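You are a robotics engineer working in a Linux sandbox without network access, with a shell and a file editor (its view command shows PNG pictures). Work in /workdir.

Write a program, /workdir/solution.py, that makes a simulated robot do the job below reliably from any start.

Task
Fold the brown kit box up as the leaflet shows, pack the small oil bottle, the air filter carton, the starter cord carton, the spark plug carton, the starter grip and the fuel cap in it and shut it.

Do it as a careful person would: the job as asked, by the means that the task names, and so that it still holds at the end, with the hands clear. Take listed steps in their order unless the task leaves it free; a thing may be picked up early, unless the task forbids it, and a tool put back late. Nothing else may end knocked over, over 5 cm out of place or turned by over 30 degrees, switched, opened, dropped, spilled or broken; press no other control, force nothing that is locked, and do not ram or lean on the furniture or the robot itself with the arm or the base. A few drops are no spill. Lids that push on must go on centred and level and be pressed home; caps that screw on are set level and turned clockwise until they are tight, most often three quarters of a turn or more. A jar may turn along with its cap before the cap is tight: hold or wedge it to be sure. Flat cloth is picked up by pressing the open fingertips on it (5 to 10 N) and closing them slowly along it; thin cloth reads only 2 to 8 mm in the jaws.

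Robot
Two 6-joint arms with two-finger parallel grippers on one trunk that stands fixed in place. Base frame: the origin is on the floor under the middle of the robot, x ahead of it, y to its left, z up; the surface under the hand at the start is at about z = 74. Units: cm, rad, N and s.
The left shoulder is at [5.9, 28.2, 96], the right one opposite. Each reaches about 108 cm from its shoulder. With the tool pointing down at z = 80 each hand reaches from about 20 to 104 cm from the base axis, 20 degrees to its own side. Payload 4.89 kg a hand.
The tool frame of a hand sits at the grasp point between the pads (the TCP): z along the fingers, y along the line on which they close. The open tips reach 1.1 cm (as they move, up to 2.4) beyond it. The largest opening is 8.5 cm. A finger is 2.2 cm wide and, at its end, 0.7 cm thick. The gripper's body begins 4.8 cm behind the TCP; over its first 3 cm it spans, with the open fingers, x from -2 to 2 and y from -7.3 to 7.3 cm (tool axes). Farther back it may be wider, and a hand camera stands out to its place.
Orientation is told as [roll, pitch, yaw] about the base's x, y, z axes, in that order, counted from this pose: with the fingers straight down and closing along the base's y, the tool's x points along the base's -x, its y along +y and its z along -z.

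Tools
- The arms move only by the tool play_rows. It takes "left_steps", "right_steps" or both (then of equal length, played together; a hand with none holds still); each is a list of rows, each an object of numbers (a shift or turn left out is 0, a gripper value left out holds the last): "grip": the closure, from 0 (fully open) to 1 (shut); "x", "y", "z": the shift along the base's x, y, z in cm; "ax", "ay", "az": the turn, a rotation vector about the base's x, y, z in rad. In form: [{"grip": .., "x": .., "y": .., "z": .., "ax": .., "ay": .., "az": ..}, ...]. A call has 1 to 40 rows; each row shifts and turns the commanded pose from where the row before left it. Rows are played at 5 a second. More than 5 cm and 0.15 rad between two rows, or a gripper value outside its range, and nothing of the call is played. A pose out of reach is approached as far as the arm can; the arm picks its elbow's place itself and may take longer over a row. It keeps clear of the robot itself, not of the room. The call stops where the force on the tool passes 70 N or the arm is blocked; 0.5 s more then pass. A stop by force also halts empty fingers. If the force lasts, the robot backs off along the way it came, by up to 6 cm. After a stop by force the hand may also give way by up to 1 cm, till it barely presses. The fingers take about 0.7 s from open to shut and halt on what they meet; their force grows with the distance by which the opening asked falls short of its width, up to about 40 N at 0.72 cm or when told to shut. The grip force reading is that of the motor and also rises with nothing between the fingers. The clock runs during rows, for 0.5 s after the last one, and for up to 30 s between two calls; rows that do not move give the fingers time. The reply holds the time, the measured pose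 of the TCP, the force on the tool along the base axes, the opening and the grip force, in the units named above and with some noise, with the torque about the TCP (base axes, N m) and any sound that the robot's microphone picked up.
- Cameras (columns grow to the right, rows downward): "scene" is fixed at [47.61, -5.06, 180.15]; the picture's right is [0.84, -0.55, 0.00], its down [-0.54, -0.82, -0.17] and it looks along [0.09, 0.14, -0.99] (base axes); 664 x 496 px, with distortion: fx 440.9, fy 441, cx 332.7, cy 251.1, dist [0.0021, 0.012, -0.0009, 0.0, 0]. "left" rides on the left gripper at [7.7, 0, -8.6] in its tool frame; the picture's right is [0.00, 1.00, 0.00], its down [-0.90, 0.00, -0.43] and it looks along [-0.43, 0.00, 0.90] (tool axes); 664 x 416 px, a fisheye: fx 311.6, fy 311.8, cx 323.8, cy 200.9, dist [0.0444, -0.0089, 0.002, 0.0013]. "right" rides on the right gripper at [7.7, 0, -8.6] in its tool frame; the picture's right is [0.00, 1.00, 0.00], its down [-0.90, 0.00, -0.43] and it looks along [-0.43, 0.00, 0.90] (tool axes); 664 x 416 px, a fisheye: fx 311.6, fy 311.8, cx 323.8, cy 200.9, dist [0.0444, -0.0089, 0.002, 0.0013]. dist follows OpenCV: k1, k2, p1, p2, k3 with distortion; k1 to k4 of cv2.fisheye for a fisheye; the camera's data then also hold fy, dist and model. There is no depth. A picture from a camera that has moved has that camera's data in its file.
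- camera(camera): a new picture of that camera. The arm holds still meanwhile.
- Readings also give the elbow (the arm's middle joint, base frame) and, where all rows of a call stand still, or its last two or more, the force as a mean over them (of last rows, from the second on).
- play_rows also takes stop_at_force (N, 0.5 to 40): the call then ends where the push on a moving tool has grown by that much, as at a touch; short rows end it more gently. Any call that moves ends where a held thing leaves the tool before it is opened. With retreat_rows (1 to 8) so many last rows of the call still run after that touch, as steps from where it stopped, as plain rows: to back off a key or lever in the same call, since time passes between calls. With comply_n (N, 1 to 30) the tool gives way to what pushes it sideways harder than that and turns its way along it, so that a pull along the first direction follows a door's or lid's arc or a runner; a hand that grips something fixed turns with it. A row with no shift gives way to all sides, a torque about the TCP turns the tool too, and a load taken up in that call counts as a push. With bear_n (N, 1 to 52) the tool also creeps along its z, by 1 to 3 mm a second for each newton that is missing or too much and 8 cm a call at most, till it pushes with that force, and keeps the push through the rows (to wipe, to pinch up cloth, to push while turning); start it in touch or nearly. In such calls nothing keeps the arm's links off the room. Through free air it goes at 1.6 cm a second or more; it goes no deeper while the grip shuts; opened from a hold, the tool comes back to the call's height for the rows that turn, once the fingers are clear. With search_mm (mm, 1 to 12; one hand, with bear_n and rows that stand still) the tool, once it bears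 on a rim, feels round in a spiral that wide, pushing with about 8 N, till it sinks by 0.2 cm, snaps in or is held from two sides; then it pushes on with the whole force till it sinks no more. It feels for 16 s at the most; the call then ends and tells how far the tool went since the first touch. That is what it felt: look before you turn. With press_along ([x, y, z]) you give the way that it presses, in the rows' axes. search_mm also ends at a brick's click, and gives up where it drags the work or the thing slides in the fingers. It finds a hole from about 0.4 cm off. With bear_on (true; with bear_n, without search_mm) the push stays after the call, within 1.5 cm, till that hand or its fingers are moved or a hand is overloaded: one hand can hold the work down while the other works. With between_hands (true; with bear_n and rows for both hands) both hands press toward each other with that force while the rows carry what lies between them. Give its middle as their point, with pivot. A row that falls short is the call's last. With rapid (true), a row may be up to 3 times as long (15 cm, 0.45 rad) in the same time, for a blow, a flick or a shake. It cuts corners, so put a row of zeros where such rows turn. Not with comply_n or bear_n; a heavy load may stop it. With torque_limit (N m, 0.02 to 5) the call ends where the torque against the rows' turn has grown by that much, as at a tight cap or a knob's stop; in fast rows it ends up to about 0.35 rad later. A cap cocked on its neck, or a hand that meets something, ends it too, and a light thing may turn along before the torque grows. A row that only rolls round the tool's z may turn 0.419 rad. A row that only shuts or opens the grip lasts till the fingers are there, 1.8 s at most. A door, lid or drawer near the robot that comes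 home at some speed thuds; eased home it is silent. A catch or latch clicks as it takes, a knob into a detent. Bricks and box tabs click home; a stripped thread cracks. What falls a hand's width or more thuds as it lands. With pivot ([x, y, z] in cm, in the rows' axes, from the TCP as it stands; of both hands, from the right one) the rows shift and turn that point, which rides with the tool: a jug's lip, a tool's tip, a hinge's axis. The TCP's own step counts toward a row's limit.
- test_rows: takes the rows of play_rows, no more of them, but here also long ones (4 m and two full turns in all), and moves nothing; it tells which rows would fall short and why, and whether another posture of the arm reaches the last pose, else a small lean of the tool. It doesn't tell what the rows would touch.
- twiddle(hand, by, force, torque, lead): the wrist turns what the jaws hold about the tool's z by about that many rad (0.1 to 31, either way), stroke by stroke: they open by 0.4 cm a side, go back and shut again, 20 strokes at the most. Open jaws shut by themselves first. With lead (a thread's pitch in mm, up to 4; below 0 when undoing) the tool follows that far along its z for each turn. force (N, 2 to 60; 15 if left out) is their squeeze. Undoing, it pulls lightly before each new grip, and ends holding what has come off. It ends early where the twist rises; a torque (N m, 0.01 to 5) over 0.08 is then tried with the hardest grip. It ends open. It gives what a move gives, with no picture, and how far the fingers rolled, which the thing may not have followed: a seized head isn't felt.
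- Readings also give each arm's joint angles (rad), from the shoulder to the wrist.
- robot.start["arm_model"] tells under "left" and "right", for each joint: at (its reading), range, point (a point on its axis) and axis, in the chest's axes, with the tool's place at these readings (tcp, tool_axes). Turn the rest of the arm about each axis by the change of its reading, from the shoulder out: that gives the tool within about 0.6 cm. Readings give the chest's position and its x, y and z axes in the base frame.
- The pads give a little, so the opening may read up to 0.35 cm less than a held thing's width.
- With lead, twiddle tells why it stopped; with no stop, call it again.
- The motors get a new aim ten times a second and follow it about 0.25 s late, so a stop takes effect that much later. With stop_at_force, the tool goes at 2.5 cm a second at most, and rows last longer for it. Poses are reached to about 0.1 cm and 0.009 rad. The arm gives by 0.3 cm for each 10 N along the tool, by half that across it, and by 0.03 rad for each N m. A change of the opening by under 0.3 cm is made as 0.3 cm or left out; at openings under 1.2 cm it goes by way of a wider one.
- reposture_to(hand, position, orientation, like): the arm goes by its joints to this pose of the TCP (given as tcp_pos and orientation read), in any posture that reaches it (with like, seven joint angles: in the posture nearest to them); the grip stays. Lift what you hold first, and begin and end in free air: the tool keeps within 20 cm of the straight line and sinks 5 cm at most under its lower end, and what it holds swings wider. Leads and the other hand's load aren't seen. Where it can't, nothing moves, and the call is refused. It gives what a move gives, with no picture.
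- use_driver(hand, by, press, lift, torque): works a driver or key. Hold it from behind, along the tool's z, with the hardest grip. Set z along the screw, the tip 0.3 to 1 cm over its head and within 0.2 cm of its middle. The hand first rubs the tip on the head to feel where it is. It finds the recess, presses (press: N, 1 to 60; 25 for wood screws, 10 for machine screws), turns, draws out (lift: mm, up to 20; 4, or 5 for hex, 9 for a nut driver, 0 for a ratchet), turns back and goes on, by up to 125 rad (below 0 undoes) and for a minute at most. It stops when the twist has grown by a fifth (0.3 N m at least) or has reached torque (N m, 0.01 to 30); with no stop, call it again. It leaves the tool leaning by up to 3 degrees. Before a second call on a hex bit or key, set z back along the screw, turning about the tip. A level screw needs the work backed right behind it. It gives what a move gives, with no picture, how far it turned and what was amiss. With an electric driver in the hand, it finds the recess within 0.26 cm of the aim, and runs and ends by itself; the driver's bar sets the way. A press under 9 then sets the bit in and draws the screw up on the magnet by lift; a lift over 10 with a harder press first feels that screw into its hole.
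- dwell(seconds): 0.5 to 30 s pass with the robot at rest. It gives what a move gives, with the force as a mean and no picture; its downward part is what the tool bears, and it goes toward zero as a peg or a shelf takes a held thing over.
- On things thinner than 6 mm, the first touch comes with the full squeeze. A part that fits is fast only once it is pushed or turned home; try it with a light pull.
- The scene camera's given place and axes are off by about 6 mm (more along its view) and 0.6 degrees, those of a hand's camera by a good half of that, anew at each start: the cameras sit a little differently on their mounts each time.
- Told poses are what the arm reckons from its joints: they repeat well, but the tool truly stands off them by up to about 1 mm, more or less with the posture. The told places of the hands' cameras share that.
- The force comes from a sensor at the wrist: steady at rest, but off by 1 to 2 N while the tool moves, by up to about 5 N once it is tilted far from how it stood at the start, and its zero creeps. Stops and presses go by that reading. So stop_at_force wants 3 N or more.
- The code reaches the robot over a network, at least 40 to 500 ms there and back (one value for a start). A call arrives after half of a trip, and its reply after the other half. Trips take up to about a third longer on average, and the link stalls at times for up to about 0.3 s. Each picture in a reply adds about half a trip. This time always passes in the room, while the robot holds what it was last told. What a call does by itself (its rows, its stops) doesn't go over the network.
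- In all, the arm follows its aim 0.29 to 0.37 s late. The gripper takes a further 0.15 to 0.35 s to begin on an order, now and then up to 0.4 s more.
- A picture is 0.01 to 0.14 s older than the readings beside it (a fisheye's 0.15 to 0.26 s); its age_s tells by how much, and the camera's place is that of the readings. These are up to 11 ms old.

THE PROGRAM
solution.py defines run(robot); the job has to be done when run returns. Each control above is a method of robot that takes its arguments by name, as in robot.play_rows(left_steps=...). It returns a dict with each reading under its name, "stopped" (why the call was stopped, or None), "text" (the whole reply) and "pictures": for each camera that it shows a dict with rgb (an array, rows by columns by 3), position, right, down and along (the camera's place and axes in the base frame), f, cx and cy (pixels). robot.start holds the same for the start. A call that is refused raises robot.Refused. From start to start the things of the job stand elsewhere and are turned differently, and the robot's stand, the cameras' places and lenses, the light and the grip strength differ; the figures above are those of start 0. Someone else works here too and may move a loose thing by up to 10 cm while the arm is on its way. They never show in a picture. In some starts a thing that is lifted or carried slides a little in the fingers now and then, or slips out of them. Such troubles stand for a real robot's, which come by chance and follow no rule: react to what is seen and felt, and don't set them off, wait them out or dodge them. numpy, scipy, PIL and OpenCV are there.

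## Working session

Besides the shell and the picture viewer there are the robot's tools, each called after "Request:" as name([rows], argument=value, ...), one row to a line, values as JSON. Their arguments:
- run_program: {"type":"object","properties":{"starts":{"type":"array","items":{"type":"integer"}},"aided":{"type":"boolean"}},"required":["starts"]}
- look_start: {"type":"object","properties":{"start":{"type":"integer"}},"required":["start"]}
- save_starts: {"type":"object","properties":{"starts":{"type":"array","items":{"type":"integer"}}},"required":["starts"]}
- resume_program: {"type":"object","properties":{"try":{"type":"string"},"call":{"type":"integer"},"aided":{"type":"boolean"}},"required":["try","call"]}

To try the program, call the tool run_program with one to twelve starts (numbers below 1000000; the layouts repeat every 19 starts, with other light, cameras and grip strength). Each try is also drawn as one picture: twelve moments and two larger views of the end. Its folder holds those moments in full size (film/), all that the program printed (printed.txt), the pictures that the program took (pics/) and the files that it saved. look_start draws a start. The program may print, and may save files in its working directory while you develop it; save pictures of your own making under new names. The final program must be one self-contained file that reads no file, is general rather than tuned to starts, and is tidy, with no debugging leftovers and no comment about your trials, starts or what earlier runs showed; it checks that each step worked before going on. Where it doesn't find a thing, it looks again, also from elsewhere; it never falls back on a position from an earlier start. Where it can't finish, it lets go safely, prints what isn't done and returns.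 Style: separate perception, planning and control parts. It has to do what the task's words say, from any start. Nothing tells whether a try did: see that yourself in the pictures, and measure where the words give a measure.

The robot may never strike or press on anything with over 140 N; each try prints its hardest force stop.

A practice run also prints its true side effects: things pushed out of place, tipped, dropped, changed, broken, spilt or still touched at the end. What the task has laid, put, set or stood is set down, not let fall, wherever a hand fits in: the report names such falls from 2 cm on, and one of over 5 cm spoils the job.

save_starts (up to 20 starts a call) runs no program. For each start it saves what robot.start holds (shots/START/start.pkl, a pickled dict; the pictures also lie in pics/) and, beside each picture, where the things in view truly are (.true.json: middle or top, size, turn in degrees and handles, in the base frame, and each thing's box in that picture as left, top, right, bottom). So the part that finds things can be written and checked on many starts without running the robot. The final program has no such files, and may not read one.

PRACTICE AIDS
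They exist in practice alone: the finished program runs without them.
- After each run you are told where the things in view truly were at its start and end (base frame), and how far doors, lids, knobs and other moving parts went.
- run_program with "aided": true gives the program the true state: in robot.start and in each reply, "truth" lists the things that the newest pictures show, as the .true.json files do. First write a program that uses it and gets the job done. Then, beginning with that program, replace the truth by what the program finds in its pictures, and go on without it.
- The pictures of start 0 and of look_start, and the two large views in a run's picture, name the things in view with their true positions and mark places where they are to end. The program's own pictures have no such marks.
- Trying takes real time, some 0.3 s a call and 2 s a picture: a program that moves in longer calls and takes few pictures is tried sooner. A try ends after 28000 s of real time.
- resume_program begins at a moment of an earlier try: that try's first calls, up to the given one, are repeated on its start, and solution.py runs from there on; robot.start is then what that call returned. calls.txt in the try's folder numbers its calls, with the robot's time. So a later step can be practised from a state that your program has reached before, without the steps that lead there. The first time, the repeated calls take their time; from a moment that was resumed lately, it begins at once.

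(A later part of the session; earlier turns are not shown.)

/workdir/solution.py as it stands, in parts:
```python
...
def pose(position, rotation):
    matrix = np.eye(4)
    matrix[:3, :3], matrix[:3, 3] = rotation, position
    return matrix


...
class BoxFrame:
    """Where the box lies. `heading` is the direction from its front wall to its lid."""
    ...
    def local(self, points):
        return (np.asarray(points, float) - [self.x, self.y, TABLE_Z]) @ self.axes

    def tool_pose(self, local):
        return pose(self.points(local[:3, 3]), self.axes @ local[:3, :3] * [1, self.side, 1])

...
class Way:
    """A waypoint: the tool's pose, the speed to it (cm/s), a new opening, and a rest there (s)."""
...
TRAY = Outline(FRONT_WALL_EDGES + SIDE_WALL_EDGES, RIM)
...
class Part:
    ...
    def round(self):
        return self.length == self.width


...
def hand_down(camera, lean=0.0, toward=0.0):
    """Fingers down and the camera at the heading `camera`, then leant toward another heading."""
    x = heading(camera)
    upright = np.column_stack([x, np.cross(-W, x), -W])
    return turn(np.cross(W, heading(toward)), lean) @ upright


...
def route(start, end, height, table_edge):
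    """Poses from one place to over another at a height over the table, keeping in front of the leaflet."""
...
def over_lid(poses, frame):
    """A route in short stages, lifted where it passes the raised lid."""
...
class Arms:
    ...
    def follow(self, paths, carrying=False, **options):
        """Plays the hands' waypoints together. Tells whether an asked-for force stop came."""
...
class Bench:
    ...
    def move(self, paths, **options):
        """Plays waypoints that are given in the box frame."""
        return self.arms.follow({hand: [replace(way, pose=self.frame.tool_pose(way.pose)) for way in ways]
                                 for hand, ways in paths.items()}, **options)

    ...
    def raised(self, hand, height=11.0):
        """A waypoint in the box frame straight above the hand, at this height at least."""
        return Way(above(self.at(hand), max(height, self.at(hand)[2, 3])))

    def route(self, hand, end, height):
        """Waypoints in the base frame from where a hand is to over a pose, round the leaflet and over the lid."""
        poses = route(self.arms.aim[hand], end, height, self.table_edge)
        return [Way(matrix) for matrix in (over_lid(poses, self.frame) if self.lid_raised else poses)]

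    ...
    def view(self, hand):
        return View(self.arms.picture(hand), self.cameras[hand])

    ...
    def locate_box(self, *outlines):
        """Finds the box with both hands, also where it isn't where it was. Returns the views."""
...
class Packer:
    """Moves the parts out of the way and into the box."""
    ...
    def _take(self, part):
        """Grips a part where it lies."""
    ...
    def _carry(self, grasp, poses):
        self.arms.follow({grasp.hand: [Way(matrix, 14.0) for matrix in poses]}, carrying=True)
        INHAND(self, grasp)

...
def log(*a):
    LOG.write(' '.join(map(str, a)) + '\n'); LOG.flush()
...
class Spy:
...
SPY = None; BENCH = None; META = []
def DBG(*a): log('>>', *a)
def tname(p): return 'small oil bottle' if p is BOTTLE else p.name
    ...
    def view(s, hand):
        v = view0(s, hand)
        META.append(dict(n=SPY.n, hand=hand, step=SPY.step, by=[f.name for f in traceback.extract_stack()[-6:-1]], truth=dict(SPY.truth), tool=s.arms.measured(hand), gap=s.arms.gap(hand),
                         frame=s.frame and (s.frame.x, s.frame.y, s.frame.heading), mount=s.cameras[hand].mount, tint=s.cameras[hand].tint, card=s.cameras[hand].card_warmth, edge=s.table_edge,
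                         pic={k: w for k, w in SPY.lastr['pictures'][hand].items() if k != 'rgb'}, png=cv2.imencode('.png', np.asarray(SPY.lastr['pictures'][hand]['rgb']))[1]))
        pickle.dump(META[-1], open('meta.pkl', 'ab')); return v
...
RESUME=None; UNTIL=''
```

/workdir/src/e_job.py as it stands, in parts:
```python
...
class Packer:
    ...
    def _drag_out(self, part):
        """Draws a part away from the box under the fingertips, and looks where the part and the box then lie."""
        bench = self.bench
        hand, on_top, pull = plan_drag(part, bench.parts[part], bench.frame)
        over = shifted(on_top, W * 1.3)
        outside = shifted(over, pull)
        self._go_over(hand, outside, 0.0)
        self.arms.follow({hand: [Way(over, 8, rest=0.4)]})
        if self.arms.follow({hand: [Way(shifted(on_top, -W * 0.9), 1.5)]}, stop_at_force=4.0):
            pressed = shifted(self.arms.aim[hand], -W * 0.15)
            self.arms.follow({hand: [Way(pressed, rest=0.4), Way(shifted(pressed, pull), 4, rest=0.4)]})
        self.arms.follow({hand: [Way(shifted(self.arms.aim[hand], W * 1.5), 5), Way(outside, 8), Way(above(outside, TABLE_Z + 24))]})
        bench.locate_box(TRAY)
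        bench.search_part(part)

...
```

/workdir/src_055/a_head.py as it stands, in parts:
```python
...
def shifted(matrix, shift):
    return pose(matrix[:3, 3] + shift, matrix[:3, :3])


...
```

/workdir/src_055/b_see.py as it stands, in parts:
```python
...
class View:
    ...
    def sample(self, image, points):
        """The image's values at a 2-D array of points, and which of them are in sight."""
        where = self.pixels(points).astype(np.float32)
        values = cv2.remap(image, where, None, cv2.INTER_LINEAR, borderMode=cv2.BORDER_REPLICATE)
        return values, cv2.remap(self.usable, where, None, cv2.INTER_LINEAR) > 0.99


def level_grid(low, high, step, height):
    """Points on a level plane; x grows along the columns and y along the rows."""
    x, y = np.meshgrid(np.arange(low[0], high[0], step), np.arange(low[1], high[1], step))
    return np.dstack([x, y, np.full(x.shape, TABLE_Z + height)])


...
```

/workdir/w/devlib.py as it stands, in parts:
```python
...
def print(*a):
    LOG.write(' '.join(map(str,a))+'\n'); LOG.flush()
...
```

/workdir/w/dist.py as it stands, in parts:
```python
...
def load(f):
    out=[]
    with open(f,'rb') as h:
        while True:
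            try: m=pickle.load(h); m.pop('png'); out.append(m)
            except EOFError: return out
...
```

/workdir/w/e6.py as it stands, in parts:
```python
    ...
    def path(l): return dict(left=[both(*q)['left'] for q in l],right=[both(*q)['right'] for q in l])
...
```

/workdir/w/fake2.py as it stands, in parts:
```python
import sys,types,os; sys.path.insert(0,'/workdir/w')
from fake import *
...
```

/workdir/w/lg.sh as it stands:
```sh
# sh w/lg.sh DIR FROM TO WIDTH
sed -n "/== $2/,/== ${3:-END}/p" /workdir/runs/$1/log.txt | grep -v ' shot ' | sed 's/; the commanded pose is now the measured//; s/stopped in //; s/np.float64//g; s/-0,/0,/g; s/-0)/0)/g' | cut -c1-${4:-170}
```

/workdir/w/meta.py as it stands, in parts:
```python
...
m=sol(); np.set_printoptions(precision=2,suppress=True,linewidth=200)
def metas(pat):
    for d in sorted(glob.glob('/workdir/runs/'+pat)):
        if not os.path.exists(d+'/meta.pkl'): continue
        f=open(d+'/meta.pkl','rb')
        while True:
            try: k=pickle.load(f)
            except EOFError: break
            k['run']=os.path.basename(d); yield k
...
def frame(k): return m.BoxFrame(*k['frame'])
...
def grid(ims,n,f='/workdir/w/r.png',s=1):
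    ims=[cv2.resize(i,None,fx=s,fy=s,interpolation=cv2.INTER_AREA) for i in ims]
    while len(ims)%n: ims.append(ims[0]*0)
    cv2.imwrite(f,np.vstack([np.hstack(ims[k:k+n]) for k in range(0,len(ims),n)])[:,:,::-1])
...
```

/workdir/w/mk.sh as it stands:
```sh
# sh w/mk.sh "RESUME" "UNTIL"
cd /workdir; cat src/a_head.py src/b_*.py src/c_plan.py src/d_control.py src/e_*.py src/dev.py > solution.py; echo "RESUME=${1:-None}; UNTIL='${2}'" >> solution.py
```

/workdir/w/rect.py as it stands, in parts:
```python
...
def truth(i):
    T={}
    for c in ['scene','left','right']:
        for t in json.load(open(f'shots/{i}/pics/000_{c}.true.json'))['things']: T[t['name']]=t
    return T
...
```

```bash
cd /workdir; cat > w/drop.py <<'P'

# dev: put parts at awkward places before packing
_pack0 = Packer.pack
def _pack_with_drops(s):
    b = s.bench; b.locate_box(TRAY)
    for part, u, v, w, cam in DROPS:
        g = s._take(part)
        side = 1 if g.hand == b.lid else -1
        tgt = b.frame.tool_pose(pose((u, v, w), hand_down(cam)))
        s._carry(g, over_lid(route(g.pose, tgt, max(w, 11), b.table_edge), b.frame) + [tgt])
        s.arms.follow({g.hand: [Way(tgt, gap=part.width + 1.5, rest=1.4)]}); s.holding = None
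        b.move({g.hand: [b.raised(g.hand, 24.0)]}); del b.parts[part]
        b.view(g.hand); t = SPY.truth[tname(part)]; DBG('DROPPED', part.name, b.frame.local(t['centre']), t['tilt'])
    log('== dropped call', SPY.n)
    return _pack0(s)
Packer.pack = _pack_with_drops
P
cat > w/mkd.sh <<'P'
# sh w/mkd.sh RESUME UNTIL DROPS
cd /workdir; sh w/mk.sh "$1" "$2"; echo "DROPS=$3" >> solution.py; cat w/drop.py >> solution.py
P
python - <<'P'
import pickle,sys
sys.path.insert(0,'/workdir')
import importlib.util
for r in ('056_start108','053_start70','053_start69','053_start68','053_start67'):
    import final_v1 as S
    d=pickle.load(open(f'/workdir/runs/{r}/state_pack.pkl','rb')); f=S.BoxFrame(*d['frame'])
    print(r,d['n'],f.side,{k.split()[-2]:f.local([*v[:2],74])[:2].round(0).tolist() for k,v in d['parts'].items()})
P
```

```text
056_start108 126 1.0 {'oil': [-15.0, 36.0], 'filter': [-9.0, -29.0], 'cord': [-27.0, -35.0], 'plug': [0.0, -30.0], 'starter': [-29.0, 40.0], 'fuel': [-4.0, 44.0]}
053_start70 124 1.0 {'oil': [-15.0, 36.0], 'filter': [-9.0, -29.0], 'cord': [-27.0, -35.0], 'plug': [0.0, -30.0], 'starter': [-28.0, 41.0], 'fuel': [-4.0, 44.0]}
053_start69 141 1.0 {'oil': [-8.0, 40.0], 'filter': [-25.0, -44.0], 'cord': [-22.0, -34.0], 'plug': [6.0, -36.0], 'starter': [7.0, 40.0], 'fuel': [-19.0, 32.0]}
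053_start68 153 1.0 {'oil': [7.0, 43.0], 'filter': [-7.0, -37.0], 'cord': [-23.0, -37.0], 'plug': [-10.0, -27.0], 'starter': [3.0, 52.0], 'fuel': [-4.0, 44.0]}
053_start67 153 1.0 {'oil': [-5.0, 42.0], 'filter': [0.0, -34.0], 'cord': [-3.0, -41.0], 'plug': [-21.0, -33.0], 'starter': [-17.0, 36.0], 'fuel': [-13.0, 49.0]}
```

```bash
cd /workdir; sh w/mkd.sh "('053_start70','pack')" pack "[(CAP,0,28.6,19,90),(BOTTLE,-13.0,1,8.7,90),(FILTER,0,-11.0,8.7,-179)]"
```

```text
(no output)
```

Request:
resume_program(try="053_start70", call=124, aided=true)

```text
start 70: the program ran to its end; ended at 1092 s after 332 calls; force stops 0; side effects: none; picture: runs/057_start70/film.png
truly, at the start (base frame, cm): brown kit box middle [55.4, 10.7, 74.1], turned 169.0 degrees; small oil bottle middle [66.2, -25.4, 75.0], turned -119.0 degrees; brown kit box inside top [55.3, 10.6, 74.3], turned 169.0 degrees; air filter carton middle [61.3, 36.6, 75.0], turned 173.0 degrees; starter cord carton middle [78.8, 43.3, 75.0], turned 60.0 degrees; spark plug carton middle [51.5, 37.2, 75.1], turned 164.0 degrees; starter grip middle [82.2, -32.2, 74.9], turned -67.0 degrees; fuel cap middle [57.7, -36.4, 75.0], turned 24.0 degrees; brown kit box inner wall middle [58.7, 26.9, 74.1], turned to -0.0 degrees (shut 90.0, open 0.0); brown kit box wall top middle [58.1, 24.1, 74.1], turned to -0.0 degrees (shut 90.0, open 0.0); brown kit box front wall middle [57.5, 21.3, 74.1], turned to -0.0 degrees (shut 90.0, open 0.0); brown kit box left front ear middle [70.5, 18.7, 74.1], turned to -0.0 degrees (shut 90.0, open 0.0); brown kit box left lid wing middle [63.1, -12.5, 74.1], turned to 0.0 degrees (shut 90.0, open 0.0); brown kit box right front ear middle [44.6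, 23.9, 74.1], turned to -0.0 degrees (shut 90.0, open 0.0); brown kit box lid flap middle [49.3, -19.3, 74.1], turned to 0.0 degrees (shut 90.0, open 0.0); brown kit box left side middle [68.3, 8.1, 74.1], turned to 0.0 degrees (shut 90.0, open 0.0)
truly, at the end (base frame, cm): brown kit box middle [52.7, 7.7, 74.1], turned -178.0 degrees; small oil bottle middle [57.5, 4.6, 75.3], turned 3.0 degrees; brown kit box inside top [52.7, 7.6, 74.3], turned -178.0 degrees; air filter carton middle [46.8, 4.8, 75.3], turned 2.0 degrees; starter cord carton middle [58.5, 10.6, 75.3], turned 91.0 degrees; spark plug carton middle [51.0, 9.7, 75.4], turned 92.0 degrees; starter grip middle [46.5, 10.8, 75.2], turned -89.0 degrees; fuel cap middle [54.7, 10.1, 75.3], turned 48.0 degrees; brown kit box lid flap middle [53.4, -17.6, 87.7], turned to 48.9 degrees (shut 90.0, open 0.0); brown kit box lid middle [53.2, -11.0, 81.3], turned to -0.4 degrees (shut 90.0, open 0.0); brown kit box right lid wing middle [43.3, -10.4, 83.1], turned to 98.8 degrees (shut 90.0, open 0.0); brown kit box left lid wing middle [63.2, -9.9, 83.1], turned to 96.8 degrees (shut 90.0, open 0.0); brown kit box wall top middle [52.5, 15.6, 79.3], turned to 90.1 degrees (shut 90.0, open 0.0); brown kit box front wall middle [52.5, 15.9, 76.7], turned to 89.4 degrees (shut 90.0, open 0.0); brown kit box inner wall middle [52.5, 15.2, 76.7], turned to 89.1 degrees (shut 90.0, open 0.0); brown kit box back wall middle [53.0, -2.5, 75.6], turned to 34.4 degrees (shut 90.0, open 0.0)
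truly, parts that move: brown kit box inner wall turns from 90 (shut) to 0 (open) degrees: -0 at the start, -0 to 109.1 on the way, 89.1 at the end; brown kit box wall top turns from 90 (shut) to 0 (open) degrees: -0 at the start, -0 to 97.6 on the way, 90.1 at the end; brown kit box front wall turns from 90 (shut) to 0 (open) degrees: -0 at the start, -0.1 to 90.4 on the way, 89.4 at the end; brown kit box left front ear turns from 90 (shut) to 0 (open) degrees: -0 at the start, -61.3 to 159.1 on the way, 89.6 at the end; brown kit box left lid wing turns from 90 (shut) to 0 (open) degrees: 0 at the start, 0 to 167.2 on the way, 96.8 at the end; brown kit box right front ear turns from 90 (shut) to 0 (open) degrees: -0 at the start, -44.9 to 159.4 on the way, 89.6 at the end; brown kit box lid flap turns from 90 (shut) to 0 (open) degrees: 0 at the start, 0 to 56.4 on the way, 48.9 at the end; brown kit box left side turns from 90 (shut) to 0 (open) degrees: 0 at the start, 0 to 155.8 on the way, 90 at the end
Stopped because dev stop. Not done: packing, shutting the lid.
```

```bash
cd /workdir; sh w/lg.sh 057_start70 pack END 150 | grep -vE 'g8.5/0 *$' | head -150
```

```text
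== pack call 124 t 370 err(0.3,0.1,0.3) 
#125  374s L(-0.1,-9.1,28.1) F(0,0,-1) g8.5/0 R(-0.0,19.5,27.8) F(0,0,0) g8.5/0 lf=49 rlw=99 llw=97 wt=90 fw=89 iw=89 rfe=90 box=(52.9, 7.7, 74.1, -17
>> sharpen True err(0.1,0.0,0.4) [1.0]
#128  378s L(-2.8,-34.3,24.0) F(0,0,0) g8.5/0 bw=34 rbe=89 lbe=90
#129  382s R(-3.8,44.1,12.8) F(0,0,0) g8.5/0 lfe=90
>> find fuel cap -0.1,-0.2,0/0.95 (array([-3.78, 44.16,  1.  ]), 23, 0)
#131  384s R(-3.6,44.4,5.4) F(-1,0,0) g5.7/0 
#132  387s R(-3.6,44.4,2.8) F(-1,0,0) g5.7/0 
#133  389s R(-3.6,44.4,2.8) F(-1,0,0) g4.0/18 
#134  394s R(-0.0,28.6,19.0) F(-1,0,0) g4.0/19 
>> inhand fuel cap [-0.21  0.06  1.74] planned 0.0 tilt 0
#136  397s R(-0.0,28.6,19.1) F(-1,0,0) g5.6/0 !! heard: thud 
#137  398s R(-0.0,28.6,24.0) F(-1,0,-1) g5.6/0 
>> DROPPED fuel cap [ 1.04 28.84  1.  ] 0
>> find oil bottle -0.0,-0.3,0/0.97 (array([-15.09,  35.83,   1.  ]), 60, 0)
#142  406s R(-15.4,35.5,5.4) F(-1,0,0) g5.2/0 
#143  408s R(-15.5,35.5,2.8) F(-1,0,0) g5.2/0 
#144  411s R(-15.5,35.5,2.8) F(-1,1,0) g3.6/28 
#145  417s R(-13.0,1.0,8.7) F(-1,0,0) g3.6/28 ls=90
>> inhand oil bottle [0.45 0.09 1.7 ] planned 0.7 tilt 0
#147  420s R(-13.0,1.1,8.7) F(-1,0,0) g5.1/0 box=(52.7, 7.7, 74.1, -178.0, 0)
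#148  422s R(-13.0,1.0,24.0) F(-1,0,-1) g5.1/0 
>> DROPPED oil bottle [-12.83   1.47   1.  ] 0
#150  427s R(-0.8,49.6,24.0) F(-1,0,0) g5.1/0 
>> find air filter carton -0.1,0.2,0/0.94 (array([ -9.16, -28.73,   1.  ]), -8, 0)
#153  433s L(-9.1,-29.0,5.3) F(0,0,0) g5.8/0 
#154  435s L(-9.1,-29.0,2.8) F(0,0,0) g5.8/0 rs=89
#155  438s L(-9.1,-29.0,2.8) F(0,-1,0) g4.2/28 
#156  445s L(-0.0,-10.9,8.7) F(0,0,0) g4.2/28 
>> inhand air filter carton [-0.18  0.09  1.77] planned -0.0 tilt 0
#158  448s L(-0.1,-11.0,8.7) F(0,0,0) g5.7/0 
#159  449s L(-0.0,-11.0,24.0) F(0,0,0) g5.7/0 
>> DROPPED air filter carton [  0.18 -10.85   1.  ] 0
== dropped call 160
>> sharpen True err(-0.0,0.0,-0.4) [1.0]
#175  481s L(-13.9,-13.7,6.0) F(-1,-1,-2) g0.0/26 
#176  484s L(-13.4,0.2,6.0) F(-1,-2,-3) g0.0/26 
#177  487s L(-13.5,0.2,4.6) F(-1,-1,-1) g0.0/22 !! row 8 (left hand): the force on the tool changed by as much as was asked; the commanded p 
#178  492s L(-13.9,-13.7,4.6) F(0,1,2) g0.0/22 
#179  495s L(-13.8,-13.8,24.1) F(0,-1,-3) g0.0/26 
>> sharpen True err(0.0,0.0,-0.3) [0.99]
>> find oil bottle 0.2,0.1,0/0.89 (array([-13.51, -12.41,   1.  ]), 82, 0)
#196  527s L(-13.8,-13.2,5.4) F(0,0,0) g5.2/0 
#197  529s L(-13.8,-13.2,2.8) F(0,0,1) g5.2/0 
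#198  531s L(-13.8,-13.2,2.8) F(0,0,1) g3.6/25 
#199  536s L(-3.9,3.0,11.0) F(0,-1,0) g3.6/25 
>> inhand oil bottle [-0.71 -0.04  1.81] planned -0.7 tilt 0
#201  538s L(-3.9,3.0,11.4) F(0,0,-1) g3.6/25 
#202  543s L(-3.9,3.0,3.1) F(-1,0,1) g3.6/25 !! row 19 (left hand): the force on the tool changed by as much as was asked; the commanded  
#203  546s L(-3.9,3.0,3.1) F(-1,0,1) g4.3/0 
#204  547s L(-3.9,3.0,12.1) F(0,0,0) g4.3/0 
>> sharpen True err(0.0,0.0,-0.3) [1.0]
>> find oil bottle 0.1,-0.2,-1/0.80 (array([-4.65,  3.11,  1.3 ]), 0, 0)
#219  578s L(-0.4,-19.0,5.8) F(-1,-1,-2) g0.0/26 
#220  580s L(-0.3,-13.0,5.8) F(-1,-2,-3) g0.0/26 
#221  583s L(-0.3,-13.0,4.5) F(-1,-1,-2) g0.0/26 !! row 7 (left hand): the force on the tool changed by as much as was asked; the commanded p 
#222  586s L(-0.4,-19.0,4.3) F(-1,-1,-3) g0.0/25 
#223  589s L(-0.4,-18.9,24.0) F(-1,-1,-3) g0.0/26 
>> sharpen True err(0.0,0.0,-0.3) [1.0]
#238  618s L(-0.4,-19.4,5.9) F(0,-1,-2) g0.0/26 
#239  621s L(-0.2,-12.4,5.9) F(0,-2,-2) g0.0/26 
#240  623s L(-0.2,-12.4,4.5) F(-1,-1,-2) g0.0/26 !! row 8 (left hand): the force on the tool changed by as much as was asked; the commanded p 
#241  627s L(-0.4,-19.4,4.4) F(0,-1,-2) g0.0/26 
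#242  629s L(-0.4,-19.5,24.0) F(-1,-2,-3) g0.0/26 
>> sharpen True err(0.0,-0.0,-0.2) [0.91]
#257  659s L(-0.5,-18.9,5.9) F(0,-1,-2) g0.0/23 
#258  661s L(-0.3,-12.9,5.9) F(-1,-2,-2) g0.0/23 
#259  663s L(-0.4,-12.9,4.5) F(-1,-1,-1) g0.0/22 !! row 7 (left hand): the force on the tool changed by as much as was asked; the commanded p 
#260  667s L(-0.5,-18.8,4.3) F(-1,-1,-3) g0.0/23 
#261  669s L(-0.5,-18.9,24.0) F(0,-1,-3) g0.0/23 
>> sharpen True err(0.0,-0.0,-0.2) [1.0]
#276  699s L(-0.6,-18.7,5.9) F(0,-1,-2) g0.0/26 
#277  701s L(-0.4,-13.7,5.8) F(0,-2,-2) g0.0/26 
#278  703s L(-0.5,-13.7,4.5) F(-1,-1,-2) g0.0/22 !! row 7 (left hand): the force on the tool changed by as much as was asked; the commanded p 
#279  707s L(-0.6,-18.7,4.3) F(0,0,-2) g0.0/26 
#280  709s L(-0.6,-18.7,24.0) F(0,-1,-3) g0.0/25 
>> sharpen True err(0.0,-0.0,-0.3) [0.99]
#295  739s L(-0.7,-19.6,5.8) F(-1,-2,-2) g0.0/26 
#296  741s L(-0.6,-14.6,5.8) F(-1,-2,-3) g0.0/26 
#297  743s L(-0.5,-14.7,4.5) F(0,-1,-2) g0.0/23 !! row 7 (left hand): the force on the tool changed by as much as was asked; the commanded p 
#298  746s L(-0.7,-19.6,4.3) F(0,-1,-2) g0.0/25 
#299  749s L(-0.7,-19.5,24.0) F(0,-2,-3) g0.0/25 
>> sharpen True err(0.0,0.0,-0.3) [0.91]
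#314  778s L(-0.9,-19.3,5.9) F(0,-1,-2) g0.0/26 
#315  780s L(-0.8,-15.3,5.8) F(-1,-2,-3) g0.0/26 
#316  782s L(-0.8,-15.3,4.5) F(0,-1,-2) g0.0/26 !! row 7 (left hand): the force on the tool changed by as much as was asked; the commanded p 
#317  785s L(-1.0,-19.3,4.3) F(0,-1,-3) g0.0/26 
#318  788s L(-0.8,-19.3,24.0) F(0,-1,-3) g0.0/26 
>> sharpen True err(0.0,0.0,-0.1) [0.99]
>> find air filter carton -0.1,0.2,0/0.95 (array([ -0.72, -14.61,   1.  ]), 2, 0)
#335  820s L(-0.7,-14.8,5.3) F(0,-1,0) g5.8/0 
#336  822s L(-0.7,-14.8,2.8) F(0,-1,0) g5.8/0 
#337  825s L(-0.7,-14.8,2.8) F(0,-1,1) g4.2/28 
#338  828s L(6.1,2.6,11.0) F(0,-2,0) g4.2/27 
>> inhand air filter carton [-0.06 -0.    1.77] planned 0.0 tilt 0
#340  830s L(5.9,2.6,11.4) F(0,-1,-1) g4.2/28 
#341  835s L(6.0,2.6,3.1) F(0,0,1) g4.2/28 !! row 19 (left hand): the force on the tool changed by as much as was asked; the commanded  
#342  837s L(6.0,2.6,3.1) F(0,0,0) g4.9/0 
#343  839s L(6.0,2.6,12.0) F(0,0,-1) g4.9/0 
>> sharpen True err(0.0,0.0,-0.2) [1.0]
>> find air filter carton -0.1,-0.1,-2/0.88 (array([5.96, 2.69, 1.3 ]), 0, 0)
>> find starter cord carton 0.1,0.0,0/0.94 (array([-27.23, -34.8 ,   1.  ]), 58, 0)
#350  854s L(-27.4,-34.8,5.4) F(0,-1,0) g4.6/0 
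#351  856s L(-27.4,-34.8,2.9) F(0,-1,0) g4.6/0 
#352  859s L(-27.4,-34.8,2.9) F(0,0,0) g3.0/24 
#353  864s L(-5.9,-2.8,11.0) F(-1,-1,0) g3.0/25 
>> inhand starter cord carton [-0.1  -0.02  1.91] planned -0.0 tilt 0
#355  866s L(-6.0,-2.8,11.4) F(0,-1,-1) g3.0/25 
#356  871s L(-6.0,-2.8,3.2) F(0,-1,3) g3.0/24 
#357  873s L(-6.0,-2.8,3.1) F(0,-1,1) g3.6/0 
#358  875s L(-5.9,-2.8,12.0) F(0,0,0) g3.6/0 
>> sharpen True err(0.0,0.0,-0.2) [0.99]
>> find starter cord carton 0.1,-0.2,1/0.92 (array([-5.91, -2.73,  1.3 ]), 89, 0)
>> find spark plug carton -0.0,0.3,0/0.91 (array([  0.23, -29.54,   1.1 ]), -18, 0)
#365  890s L(0.3,-29.8,5.6) F(0,-1,0) g3.8/0 
#366  892s L(0.3,-29.8,3.0) F(0,-1,0) g3.8/0 
#367  894s L(0.3,-29.8,3.0) F(0,0,0) g2.2/31 
#368  898s L(1.7,-2.1,11.0) F(0,-1,0) g2.2/31 
>> inhand spark plug carton [-0.2  -0.03  1.84] planned -0.0 tilt 0
#370  900s L(1.6,-2.2,11.4) F(0,-1,-1) g2.2/30 
#371  905s L(1.6,-2.2,3.3) F(0,-1,0) g2.2/31 !! row 19 (left hand): the force on the tool changed by as much as was asked; the commanded  
#372  908s L(1.6,-2.2,3.3) F(0,-1,0) g2.9/0 
#373  909s L(1.6,-2.2,12.0) F(0,0,0) g2.9/0 
>> sharpen True err(0.0,0.0,-0.1) [1.0]
>> find spark plug carton 0.0,-0.1,2/0.82 (array([ 1.63, -2.07,  1.4 ]), -90, 0)
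>> find starter grip 0.3,-0.1,1/0.85 (array([-28.19,  40.82,   0.9 ]), -69, 0)
#380  923s R(-28.5,41.0,5.2) F(-1,1,-1) g4.6/0 
#381  925s R(-28.5,41.0,2.9) F(-1,1,-1) g4.6/0 
#382  928s R(-28.5,41.0,2.9) F(-1,1,-1) g3.0/28 
#383  935s R(6.0,-3.0,12.5) F(-1,1,-1) g3.0/28 
>> inhand starter grip [-0.26  0.06  2.01] planned -0.0 tilt 0
#385  937s R(6.1,-3.1,12.9) F(-1,1,-2) g3.0/28 
#386  942s R(6.1,-3.1,3.2) F(-1,1,-1) g3.0/28 
#387  945s R(6.1,-3.0,3.2) F(-1,1,-1) g3.7/0 
#388  946s R(6.1,-3.0,12.1) F(-1,1,-2) g3.7/0 
>> sharpen True err(0.0,-0.0,-0.2) [1.0]
>> find starter grip -0.1,-0.4,2/0.77 (array([ 6.07, -3.27,  1.2 ]), 89, 0)
#403  976s R(1.3,38.4,6.0) F(0,1,0) g0.0/24 
#404  978s R(1.1,30.4,5.9) F(0,2,0) g0.0/24 
#405  980s R(1.0,30.5,4.6) F(0,2,1) g0.0/24 !! row 7 (right hand): the force on the tool changed by as much as was asked; the commanded  
#406  984s R(1.3,38.4,4.5) F(0,2,0) g0.0/24 
#407  987s R(1.3,38.5,24.0) F(0,2,0) g0.0/24 
>> sharpen True err(0.0,0.0,-0.3) [1.0]
#422  1016s R(1.3,39.3,6.0) F(0,2,1) g0.0/26 
#423  1018s R(1.0,33.4,6.0) F(0,2,0) g0.0/26 
#424  1021s R(1.0,33.4,4.6) F(0,2,1) g0.0/26 !! row 7 (right hand): the force on the tool changed by as much as was asked; the commanded  
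#425  1024s R(1.2,39.3,4.5) F(0,1,0) g0.0/26 
#426  1027s R(1.3,39.4,24.0) F(1,2,0) g0.0/26 
>> sharpen True err(0.0,0.0,-0.2) [0.99]
>> find fuel cap -0.1,-0.2,0/0.95 (array([ 1.07, 35.87,  1.  ]), 75, 0)
```

```bash
cd /workdir; for d in runs/04*_* runs/05[1-6]*; do [ -f $d/log.txt ] && sed -n '/== pack/,/== shut/p' $d/log.txt | grep -E '>> (find|inhand)' | grep -vE '(, 0\)|tilt 0|, [0-9]\)|tilt [0-9])$' | sed "s|^|$d |" | cut -c1-170; done | head -40; ls w/*.py | head -80
```

```text
runs/052_start60 >> find fuel cap -0.1,1.0,0/0.89 (array([-1.77, -2.22,  2.3 ]), -76, 34)
runs/052_start60 >> find fuel cap -0.2,-0.4,0/0.91 (array([-2.02, -2.32,  2.3 ]), -76, 34)
runs/056_start108 >> find starter grip NONE (array([-29.41,  36.09,   0.9 ]), -64, 180)
runs/056_start108 >> find starter grip 0.4,-0.2,0/0.85 (array([-29.41,  36.09,   0.9 ]), -64, 180)
runs/056_start108 >> find starter grip 0.4,-0.2,0/0.84 (array([-29.41,  36.09,   0.9 ]), -64, 180)
runs/056_start108 >> inhand starter grip [-0.41  0.06  1.95] planned 0.0 tilt 180
runs/056_start108 >> find starter grip 0.0,-0.0,0/0.76 (array([ 5.99, -3.52,  1.2 ]), 89, 180)
runs/056_start108 >> find starter grip 0.0,-0.0,0/0.76 (array([ 6.  , -3.52,  1.2 ]), 89, 180)
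w/b1.py
w/b2.py
w/b3.py
w/cam.py
w/data.py
w/devlib.py
w/dist.py
w/drop.py
w/e1.py
w/e2.py
w/e3.py
w/e4.py
w/e5.py
w/e6.py
w/e7.py
w/ed.py
w/f1.py
w/f2.py
w/f3.py
w/f4.py
w/f5.py
w/fake.py
w/fake2.py
w/g1.py
w/g2.py
w/g3.py
w/g54.py
w/g55.py
w/g60.py
w/g61.py
w/g62.py
w/h1.py
w/h2.py
w/hem.py
w/kin.py
w/lay.py
w/lay2.py
w/lib1.py
w/meta.py
w/mont.py
w/off.py
w/p1.py
w/p2.py
w/p3.py
w/p4.py
w/rect.py
w/s5.py
w/sh1.py
w/sh2.py
w/t.py
w/top.py
```

```bash
cd /workdir; python - <<'P'
import sys
sys.path.insert(0,'/workdir/w'); from ed import *
sub('e_job.py',"pressed = shifted(self.arms.aim[hand], -W * 0.15)","pressed = shifted(self.arms.aim[hand], -W * 0.35)")
s=open('w/drop.py').read()
s=s.replace("for part, u, v, w, cam in DROPS:","for part, u, v, w, *cam in DROPS:").replace("hand_down(cam)))","hand_down(*cam)))")
s=s.replace("s._carry(g, over_lid(route(g.pose, tgt, max(w, 11), b.table_edge), b.frame) + [tgt])","s._carry(g, over_lid(route(g.pose, b.frame.tool_pose(pose((u, v, w), hand_down(cam[0]))), max(w, 11), b.table_edge), b.frame) + [tgt])")
s=s.replace("b.move({g.hand: [b.raised(g.hand, 24.0)]}); del","b.move({g.hand: [b.raised(g.hand, 24.0), Way(pose((u, v, 24), hand_down(cam[0])), gap=8.5, rest=.6)]}); del")
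open('w/drop.py','w').write(s)
P
sh w/mkd.sh "('053_start70','pack')" pack "[(CAP,-8,42,12,90,85,0),(BOTTLE,-20,42,12,90,88,0),(FILTER,-8,-29,12,-90,88,0),(CORD,-22,-36,12,-90,88,0),(PLUG,-2,-38,12,-90,88,0)]"
```

```text
(no output)
```

Request:
resume_program(try="053_start70", call=124, aided=true)

```text
start 70: the program ran to its end; ended at 402 s after 13 calls; force stops 0; side effects: kit cap was dropped, not set down; fuel cap was let fall 9 cm into its place; picture: runs/058_start70/film.png
truly, at the start (base frame, cm): brown kit box middle [55.4, 10.7, 74.1], turned 169.0 degrees; small oil bottle middle [66.2, -25.4, 75.0], turned -119.0 degrees; brown kit box inside top [55.3, 10.6, 74.3], turned 169.0 degrees; air filter carton middle [61.3, 36.6, 75.0], turned 173.0 degrees; starter cord carton middle [78.8, 43.3, 75.0], turned 60.0 degrees; spark plug carton middle [51.5, 37.2, 75.1], turned 164.0 degrees; starter grip middle [82.2, -32.2, 74.9], turned -67.0 degrees; fuel cap middle [57.7, -36.4, 75.0], turned 24.0 degrees; brown kit box inner wall middle [58.7, 26.9, 74.1], turned to -0.0 degrees (shut 90.0, open 0.0); brown kit box wall top middle [58.1, 24.1, 74.1], turned to -0.0 degrees (shut 90.0, open 0.0); brown kit box front wall middle [57.5, 21.3, 74.1], turned to -0.0 degrees (shut 90.0, open 0.0); brown kit box left front ear middle [70.5, 18.7, 74.1], turned to -0.0 degrees (shut 90.0, open 0.0); brown kit box left lid wing middle [63.1, -12.5, 74.1], turned to 0.0 degrees (shut 90.0, open 0.0); brown kit box right front ear middle [44.6, 23.9, 74.1], turned to -0.0 degrees (shut 90.0, open 0.0); brown kit box lid flap middle [49.3, -19.3, 74.1], turned to 0.0 degrees (shut 90.0, open 0.0); brown kit box left side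 middle [68.3, 8.1, 74.1], turned to 0.0 degrees (shut 90.0, open 0.0)
truly, at the end (base frame, cm): brown kit box middle [52.9, 7.7, 74.1], turned -179.0 degrees; small oil bottle middle [68.8, -27.8, 75.0], turned -119.0 degrees; brown kit box inside top [52.9, 7.6, 74.3], turned -179.0 degrees; air filter carton middle [61.3, 36.6, 75.0], turned 173.0 degrees; starter cord carton middle [78.8, 43.3, 75.0], turned 60.0 degrees; spark plug carton middle [51.5, 37.2, 75.1], turned 164.0 degrees; starter grip middle [82.2, -32.2, 74.9], turned -67.0 degrees; fuel cap middle [73.8, -32.9, 75.0], turned 90.0 degrees; brown kit box lid flap middle [53.4, -17.5, 87.7], turned to 48.9 degrees (shut 90.0, open 0.0); brown kit box left lid wing middle [63.2, -9.9, 83.1], turned to 96.8 degrees (shut 90.0, open 0.0); brown kit box lid middle [53.3, -11.0, 81.3], turned to -0.4 degrees (shut 90.0, open 0.0); brown kit box wall top middle [52.7, 15.6, 79.3], turned to 90.1 degrees (shut 90.0, open 0.0); brown kit box front wall middle [52.7, 15.9, 76.7], turned to 89.4 degrees (shut 90.0, open 0.0); brown kit box right lid wing middle [43.3, -10.3, 83.1], turned to 98.8 degrees (shut 90.0, open 0.0); brown kit box inner wall middle [52.7, 15.2, 76.7], turned to 89.1 degrees (shut 90.0, open 0.0); brown kit box back wall middle [53.1, -2.5, 75.6], turned to 34.5 degrees (shut 90.0, open 0.0)
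truly, parts that move: brown kit box inner wall turns from 90 (shut) to 0 (open) degrees: -0 at the start, -0 to 89.1 on the way, 89.1 at the end; brown kit box wall top turns from 90 (shut) to 0 (open) degrees: -0 at the start, -0 to 90.1 on the way, 90.1 at the end; brown kit box front wall turns from 90 (shut) to 0 (open) degrees: -0 at the start, -0 to 89.4 on the way, 89.4 at the end; brown kit box left front ear turns from 90 (shut) to 0 (open) degrees: -0 at the start, -0 to -0 on the way, -0 at the end; brown kit box left lid wing turns from 90 (shut) to 0 (open) degrees: 0 at the start, 0 to 96.8 on the way, 96.8 at the end; brown kit box right front ear turns from 90 (shut) to 0 (open) degrees: -0 at the start, -0 to 89.6 on the way, 89.6 at the end; brown kit box lid flap turns from 90 (shut) to 0 (open) degrees: 0 at the start, 0 to 48.9 on the way, 48.9 at the end; brown kit box left side turns from 90 (shut) to 0 (open) degrees: 0 at the start, 0 to 90 on the way, 90 at the end
Stopped because right hand out of reach, approached as far as the arm can: row 23 (row 23: joint 4 at its end (1 is at the shoulder); short by 0.1 cm and 0.07 rad). Not done: packing, shutting the lid.
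```

```bash
cd /workdir; grep DROPPED runs/058_start70/log.txt; sh w/mkd.sh "('053_start70','pack')" pack "[(BOTTLE,-22,44,14,90,72,0),(FILTER,-10,-29,14,-90,72,0),(CORD,-24,-38,14,-90,72,0),(PLUG,-6,-42,14,-90,72,0),(CAP,-8,46,9,90,80,0)]"
```

```text
(no output)
```

Request:
resume_program(try="053_start70", call=124, aided=true)

```text
start 70: the program ran to its end; ended at 566 s after 93 calls; force stops 0; side effects: kit cord was dropped, not set down; kit filter was dropped, not set down; kit oil was dropped, not set down; kit plug was dropped, not set down; kit cap was dropped, not set down; small oil bottle was let fall 11 cm into its place; picture: runs/059_start70/film.png
truly, at the start (base frame, cm): brown kit box middle [55.4, 10.7, 74.1], turned 169.0 degrees; small oil bottle middle [66.2, -25.4, 75.0], turned -119.0 degrees; brown kit box inside top [55.3, 10.6, 74.3], turned 169.0 degrees; air filter carton middle [61.3, 36.6, 75.0], turned 173.0 degrees; starter cord carton middle [78.8, 43.3, 75.0], turned 60.0 degrees; spark plug carton middle [51.5, 37.2, 75.1], turned 164.0 degrees; starter grip middle [82.2, -32.2, 74.9], turned -67.0 degrees; fuel cap middle [57.7, -36.4, 75.0], turned 24.0 degrees; brown kit box inner wall middle [58.7, 26.9, 74.1], turned to -0.0 degrees (shut 90.0, open 0.0); brown kit box wall top middle [58.1, 24.1, 74.1], turned to -0.0 degrees (shut 90.0, open 0.0); brown kit box front wall middle [57.5, 21.3, 74.1], turned to -0.0 degrees (shut 90.0, open 0.0); brown kit box left front ear middle [70.5, 18.7, 74.1], turned to -0.0 degrees (shut 90.0, open 0.0); brown kit box left lid wing middle [63.1, -12.5, 74.1], turned to 0.0 degrees (shut 90.0, open 0.0); brown kit box right front ear middle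 [44.6, 23.9, 74.1], turned to -0.0 degrees (shut 90.0, open 0.0); brown kit box lid flap middle [49.3, -19.3, 74.1], turned to 0.0 degrees (shut 90.0, open 0.0); brown kit box left side middle [68.3, 8.1, 74.1], turned to 0.0 degrees (shut 90.0, open 0.0)
truly, at the end (base frame, cm): brown kit box middle [52.9, 7.7, 74.1], turned -179.0 degrees; small oil bottle middle [91.0, -39.2, 75.0], turned -2.0 degrees; brown kit box inside top [52.9, 7.6, 74.3], turned -179.0 degrees; air filter carton middle [71.2, 35.9, 75.0], turned 100.0 degrees; starter cord carton middle [76.5, 46.1, 75.0], turned 85.0 degrees; spark plug carton middle [67.6, 49.9, 75.1], turned 89.0 degrees; starter grip middle [82.2, -31.8, 74.9], turned -70.0 degrees; fuel cap middle [63.3, -38.8, 76.0], turned 68.0 degrees; box leaflet middle [88.9, 2.2, 87.3], turned -97.0 degrees; brown kit box left lid wing middle [63.2, -9.9, 83.2], turned to 96.8 degrees (shut 90.0, open 0.0); brown kit box lid flap middle [53.4, -17.5, 87.8], turned to 48.9 degrees (shut 90.0, open 0.0); brown kit box left side middle [63.5, 8.0, 76.7], turned to 90.0 degrees (shut 90.0, open 0.0); brown kit box lid middle [53.3, -11.0, 81.4], turned to -0.3 degrees (shut 90.0, open 0.0); brown kit box wall top middle [52.7, 15.6, 79.3], turned to 90.1 degrees (shut 90.0, open 0.0)
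truly, parts that move: brown kit box inner wall turns from 90 (shut) to 0 (open) degrees: -0 at the start, -0 to 89.1 on the way, 89.1 at the end; brown kit box wall top turns from 90 (shut) to 0 (open) degrees: -0 at the start, -0 to 90.1 on the way, 90.1 at the end; brown kit box front wall turns from 90 (shut) to 0 (open) degrees: -0 at the start, -0 to 89.4 on the way, 89.4 at the end; brown kit box left front ear turns from 90 (shut) to 0 (open) degrees: -0 at the start, -0 to 89.6 on the way, 89.6 at the end; brown kit box left lid wing turns from 90 (shut) to 0 (open) degrees: 0 at the start, 0 to 96.8 on the way, 96.8 at the end; brown kit box right front ear turns from 90 (shut) to 0 (open) degrees: -0 at the start, -0 to 89.6 on the way, 89.6 at the end; brown kit box lid flap turns from 90 (shut) to 0 (open) degrees: 0 at the start, 0 to 48.9 on the way, 48.9 at the end; brown kit box left side turns from 90 (shut) to 0 (open) degrees: 0 at the start, 0 to 90 on the way, 90 at the end
Stopped because the oil bottle was not found. Not done: packing, shutting the lid.
```

```bash
cd /workdir; grep -E 'DROPPED|>> find|dropped' runs/059_start70/log.txt; cat w/meta.py; cat w/mont.py; ls runs/059_start70/pics | wc -l
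```

```text
>> find oil bottle -0.1,-0.3,0/0.97 (array([-15.07,  35.85,   1.  ]), 60, 0)
>> DROPPED oil bottle [-36.98  47.8    1.  ] 180
>> find air filter carton -0.1,0.3,0/0.95 (array([ -9.18, -28.72,   1.  ]), -8, 0)
>> DROPPED air filter carton [-19.06 -27.77   1.  ] 180
>> find starter cord carton 0.1,0.0,0/0.95 (array([-26.84, -34.98,   1.  ]), 59, 0)
>> DROPPED starter cord carton [-24.61 -37.84   1.  ] 0
>> find spark plug carton -0.0,0.3,0/0.91 (array([  0.6 , -29.56,   1.1 ]), -17, 0)
>> DROPPED spark plug carton [-15.81 -41.86   1.1 ] 90
>> find fuel cap -0.1,-0.2,0/0.94 (array([-3.76, 44.17,  1.  ]), 23, 0)
>> DROPPED fuel cap [-9.3  46.71  2.  ] 92
== dropped call 182
>> find oil bottle NONE (array([-36.98,  47.81,   1.  ]), -3, 180)
>> find oil bottle NONE (array([-36.98,  47.81,   1.  ]), -3, 180)
>> find oil bottle NONE (array([-36.98,  47.81,   1.  ]), -3, 180)
import pickle,glob,os,sys,types,numpy as np,cv2
def sol():
    src=''.join(open('/workdir/src/'+f).read() for f in sorted(os.listdir('/workdir/src')) if f[1]=='_')
    m=types.ModuleType('sol'); sys.modules['sol']=m; exec(src,m.__dict__); return m
m=sol(); np.set_printoptions(precision=2,suppress=True,linewidth=200)
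def metas(pat):
    for d in sorted(glob.glob('/workdir/runs/'+pat)):
        if not os.path.exists(d+'/meta.pkl'): continue
        f=open(d+'/meta.pkl','rb')
        while True:
            try: k=pickle.load(f)
            except EOFError: break
            k['run']=os.path.basename(d); yield k
def rgb(k): return cv2.imdecode(k['png'],1)
def view(k):
    c=m.Camera(); c.mount,c.tint=k['mount'],k['tint']; return m.View({**k['pic'],'rgb':rgb(k)},c)
def frame(k): return m.BoxFrame(*k['frame'])
def tframe(k): b=k['truth']['brown kit box']; return m.BoxFrame(b['centre'][0],b['centre'][1],b['yaw']+90)
def ang(k): return {(''.join(w[0] for w in n.split()) if ' ' in n else n):round(t['now']) for n,t in k['truth'].items() if 'now' in t}
def grid(ims,n,f='/workdir/w/r.png',s=1):
    ims=[cv2.resize(i,None,fx=s,fy=s,interpolation=cv2.INTER_AREA) for i in ims]
    while len(ims)%n: ims.append(ims[0]*0)
    cv2.imwrite(f,np.vstack([np.hstack(ims[k:k+n]) for k in range(0,len(ims),n)])[:,:,::-1])
_card={}
def view(k):
    c=m.Camera(); c.mount,c.tint=k['mount'],k['tint']; c.card_warmth=k.get('card') or _card.get((k['run'],k['hand']),0); return m.View({**k['pic'],'rgb':rgb(k)},c)
import sys,cv2,numpy as np
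def mont(files,out,cols=3,scale=1.0,labels=None):
    ims=[cv2.imread(f) if isinstance(f,str) else f for f in files]
    ims=[cv2.resize(i,None,fx=scale,fy=scale,interpolation=cv2.INTER_AREA if scale<1 else cv2.INTER_CUBIC) for i in ims]
    h=max(i.shape[0] for i in ims);w=max(i.shape[1] for i in ims)
    rows=(len(ims)+cols-1)//cols
    M=np.zeros((h*rows,w*cols,3),np.uint8)
    for k,i in enumerate(ims):
        r,c=divmod(k,cols);M[r*h:r*h+i.shape[0],c*w:c*w+i.shape[1]]=i
        if labels: cv2.putText(M,str(labels[k]),(c*w+4,r*h+16),0,0.5,(0,0,255),2)
    cv2.imwrite(out,M)
if __name__=='__main__':
    mont(sys.argv[4:],sys.argv[1],int(sys.argv[2]),float(sys.argv[3]),[f.split('/')[-1][:14] for f in sys.argv[4:]])
74
```

```bash
cd /workdir/w; python - <<'P'
from meta import *
K=list(metas('059_start70'))
print([(k['n'],k['hand'][0]) for k in K])
ims=[]
for name in ('small oil bottle','air filter carton','spark plug carton','fuel cap'):
    t=K[-1]['truth'][name]; c=np.array(t['centre'])
    cand=sorted([k for k in K if k['n']>182],key=lambda k:np.linalg.norm(np.array(k['pic']['position'])-c))
    for k in cand[:3]:
        v=view(k); im,seen=v.sample(v.rgb,m.level_grid(c[:2]-7,c[:2]+7,0.05,2.0)); ims.append(im.astype(np.uint8))
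grid(ims,6)
P
```

```text
[(126, 'l'), (127, 'r'), (130, 'r'), (135, 'r'), (138, 'r'), (141, 'l'), (146, 'l'), (149, 'l'), (152, 'l'), (157, 'l'), (160, 'l'), (163, 'l'), (168, 'l'), (171, 'l'), (174, 'r'), (179, 'r'), (182, 'r'), (184, 'l'), (185, 'r'), (188, 'l'), (189, 'r'), (191, 'l'), (192, 'r'), (194, 'l'), (195, 'r'), (198, 'l'), (199, 'r'), (201, 'l'), (202, 'r'), (204, 'l'), (205, 'r'), (208, 'l'), (209, 'r'), (211, 'l'), (212, 'r'), (214, 'l'), (215, 'r')]
```

View /workdir/w/r.png

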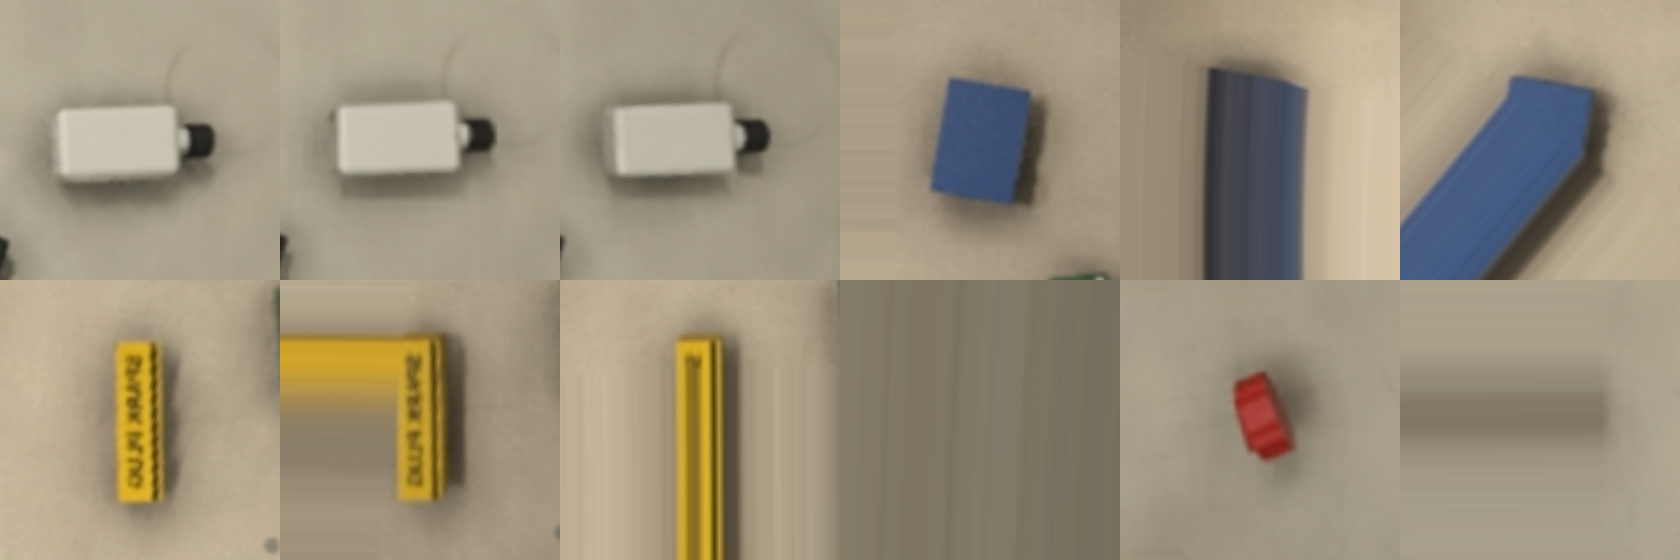

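```bash
cd /workdir; sh w/mkd.sh "('053_start69','pack')" pack "[(BOTTLE,-10.9,2,11,90),(FILTER,3,-8.9,11,-179),(CORD,-14,-11,8.7,-140),(PLUG,-3,17,19,-90),(GRIP,-12.6,21,18,90),(CAP,4,11,16,90)]"
```

```text
(no output)
```

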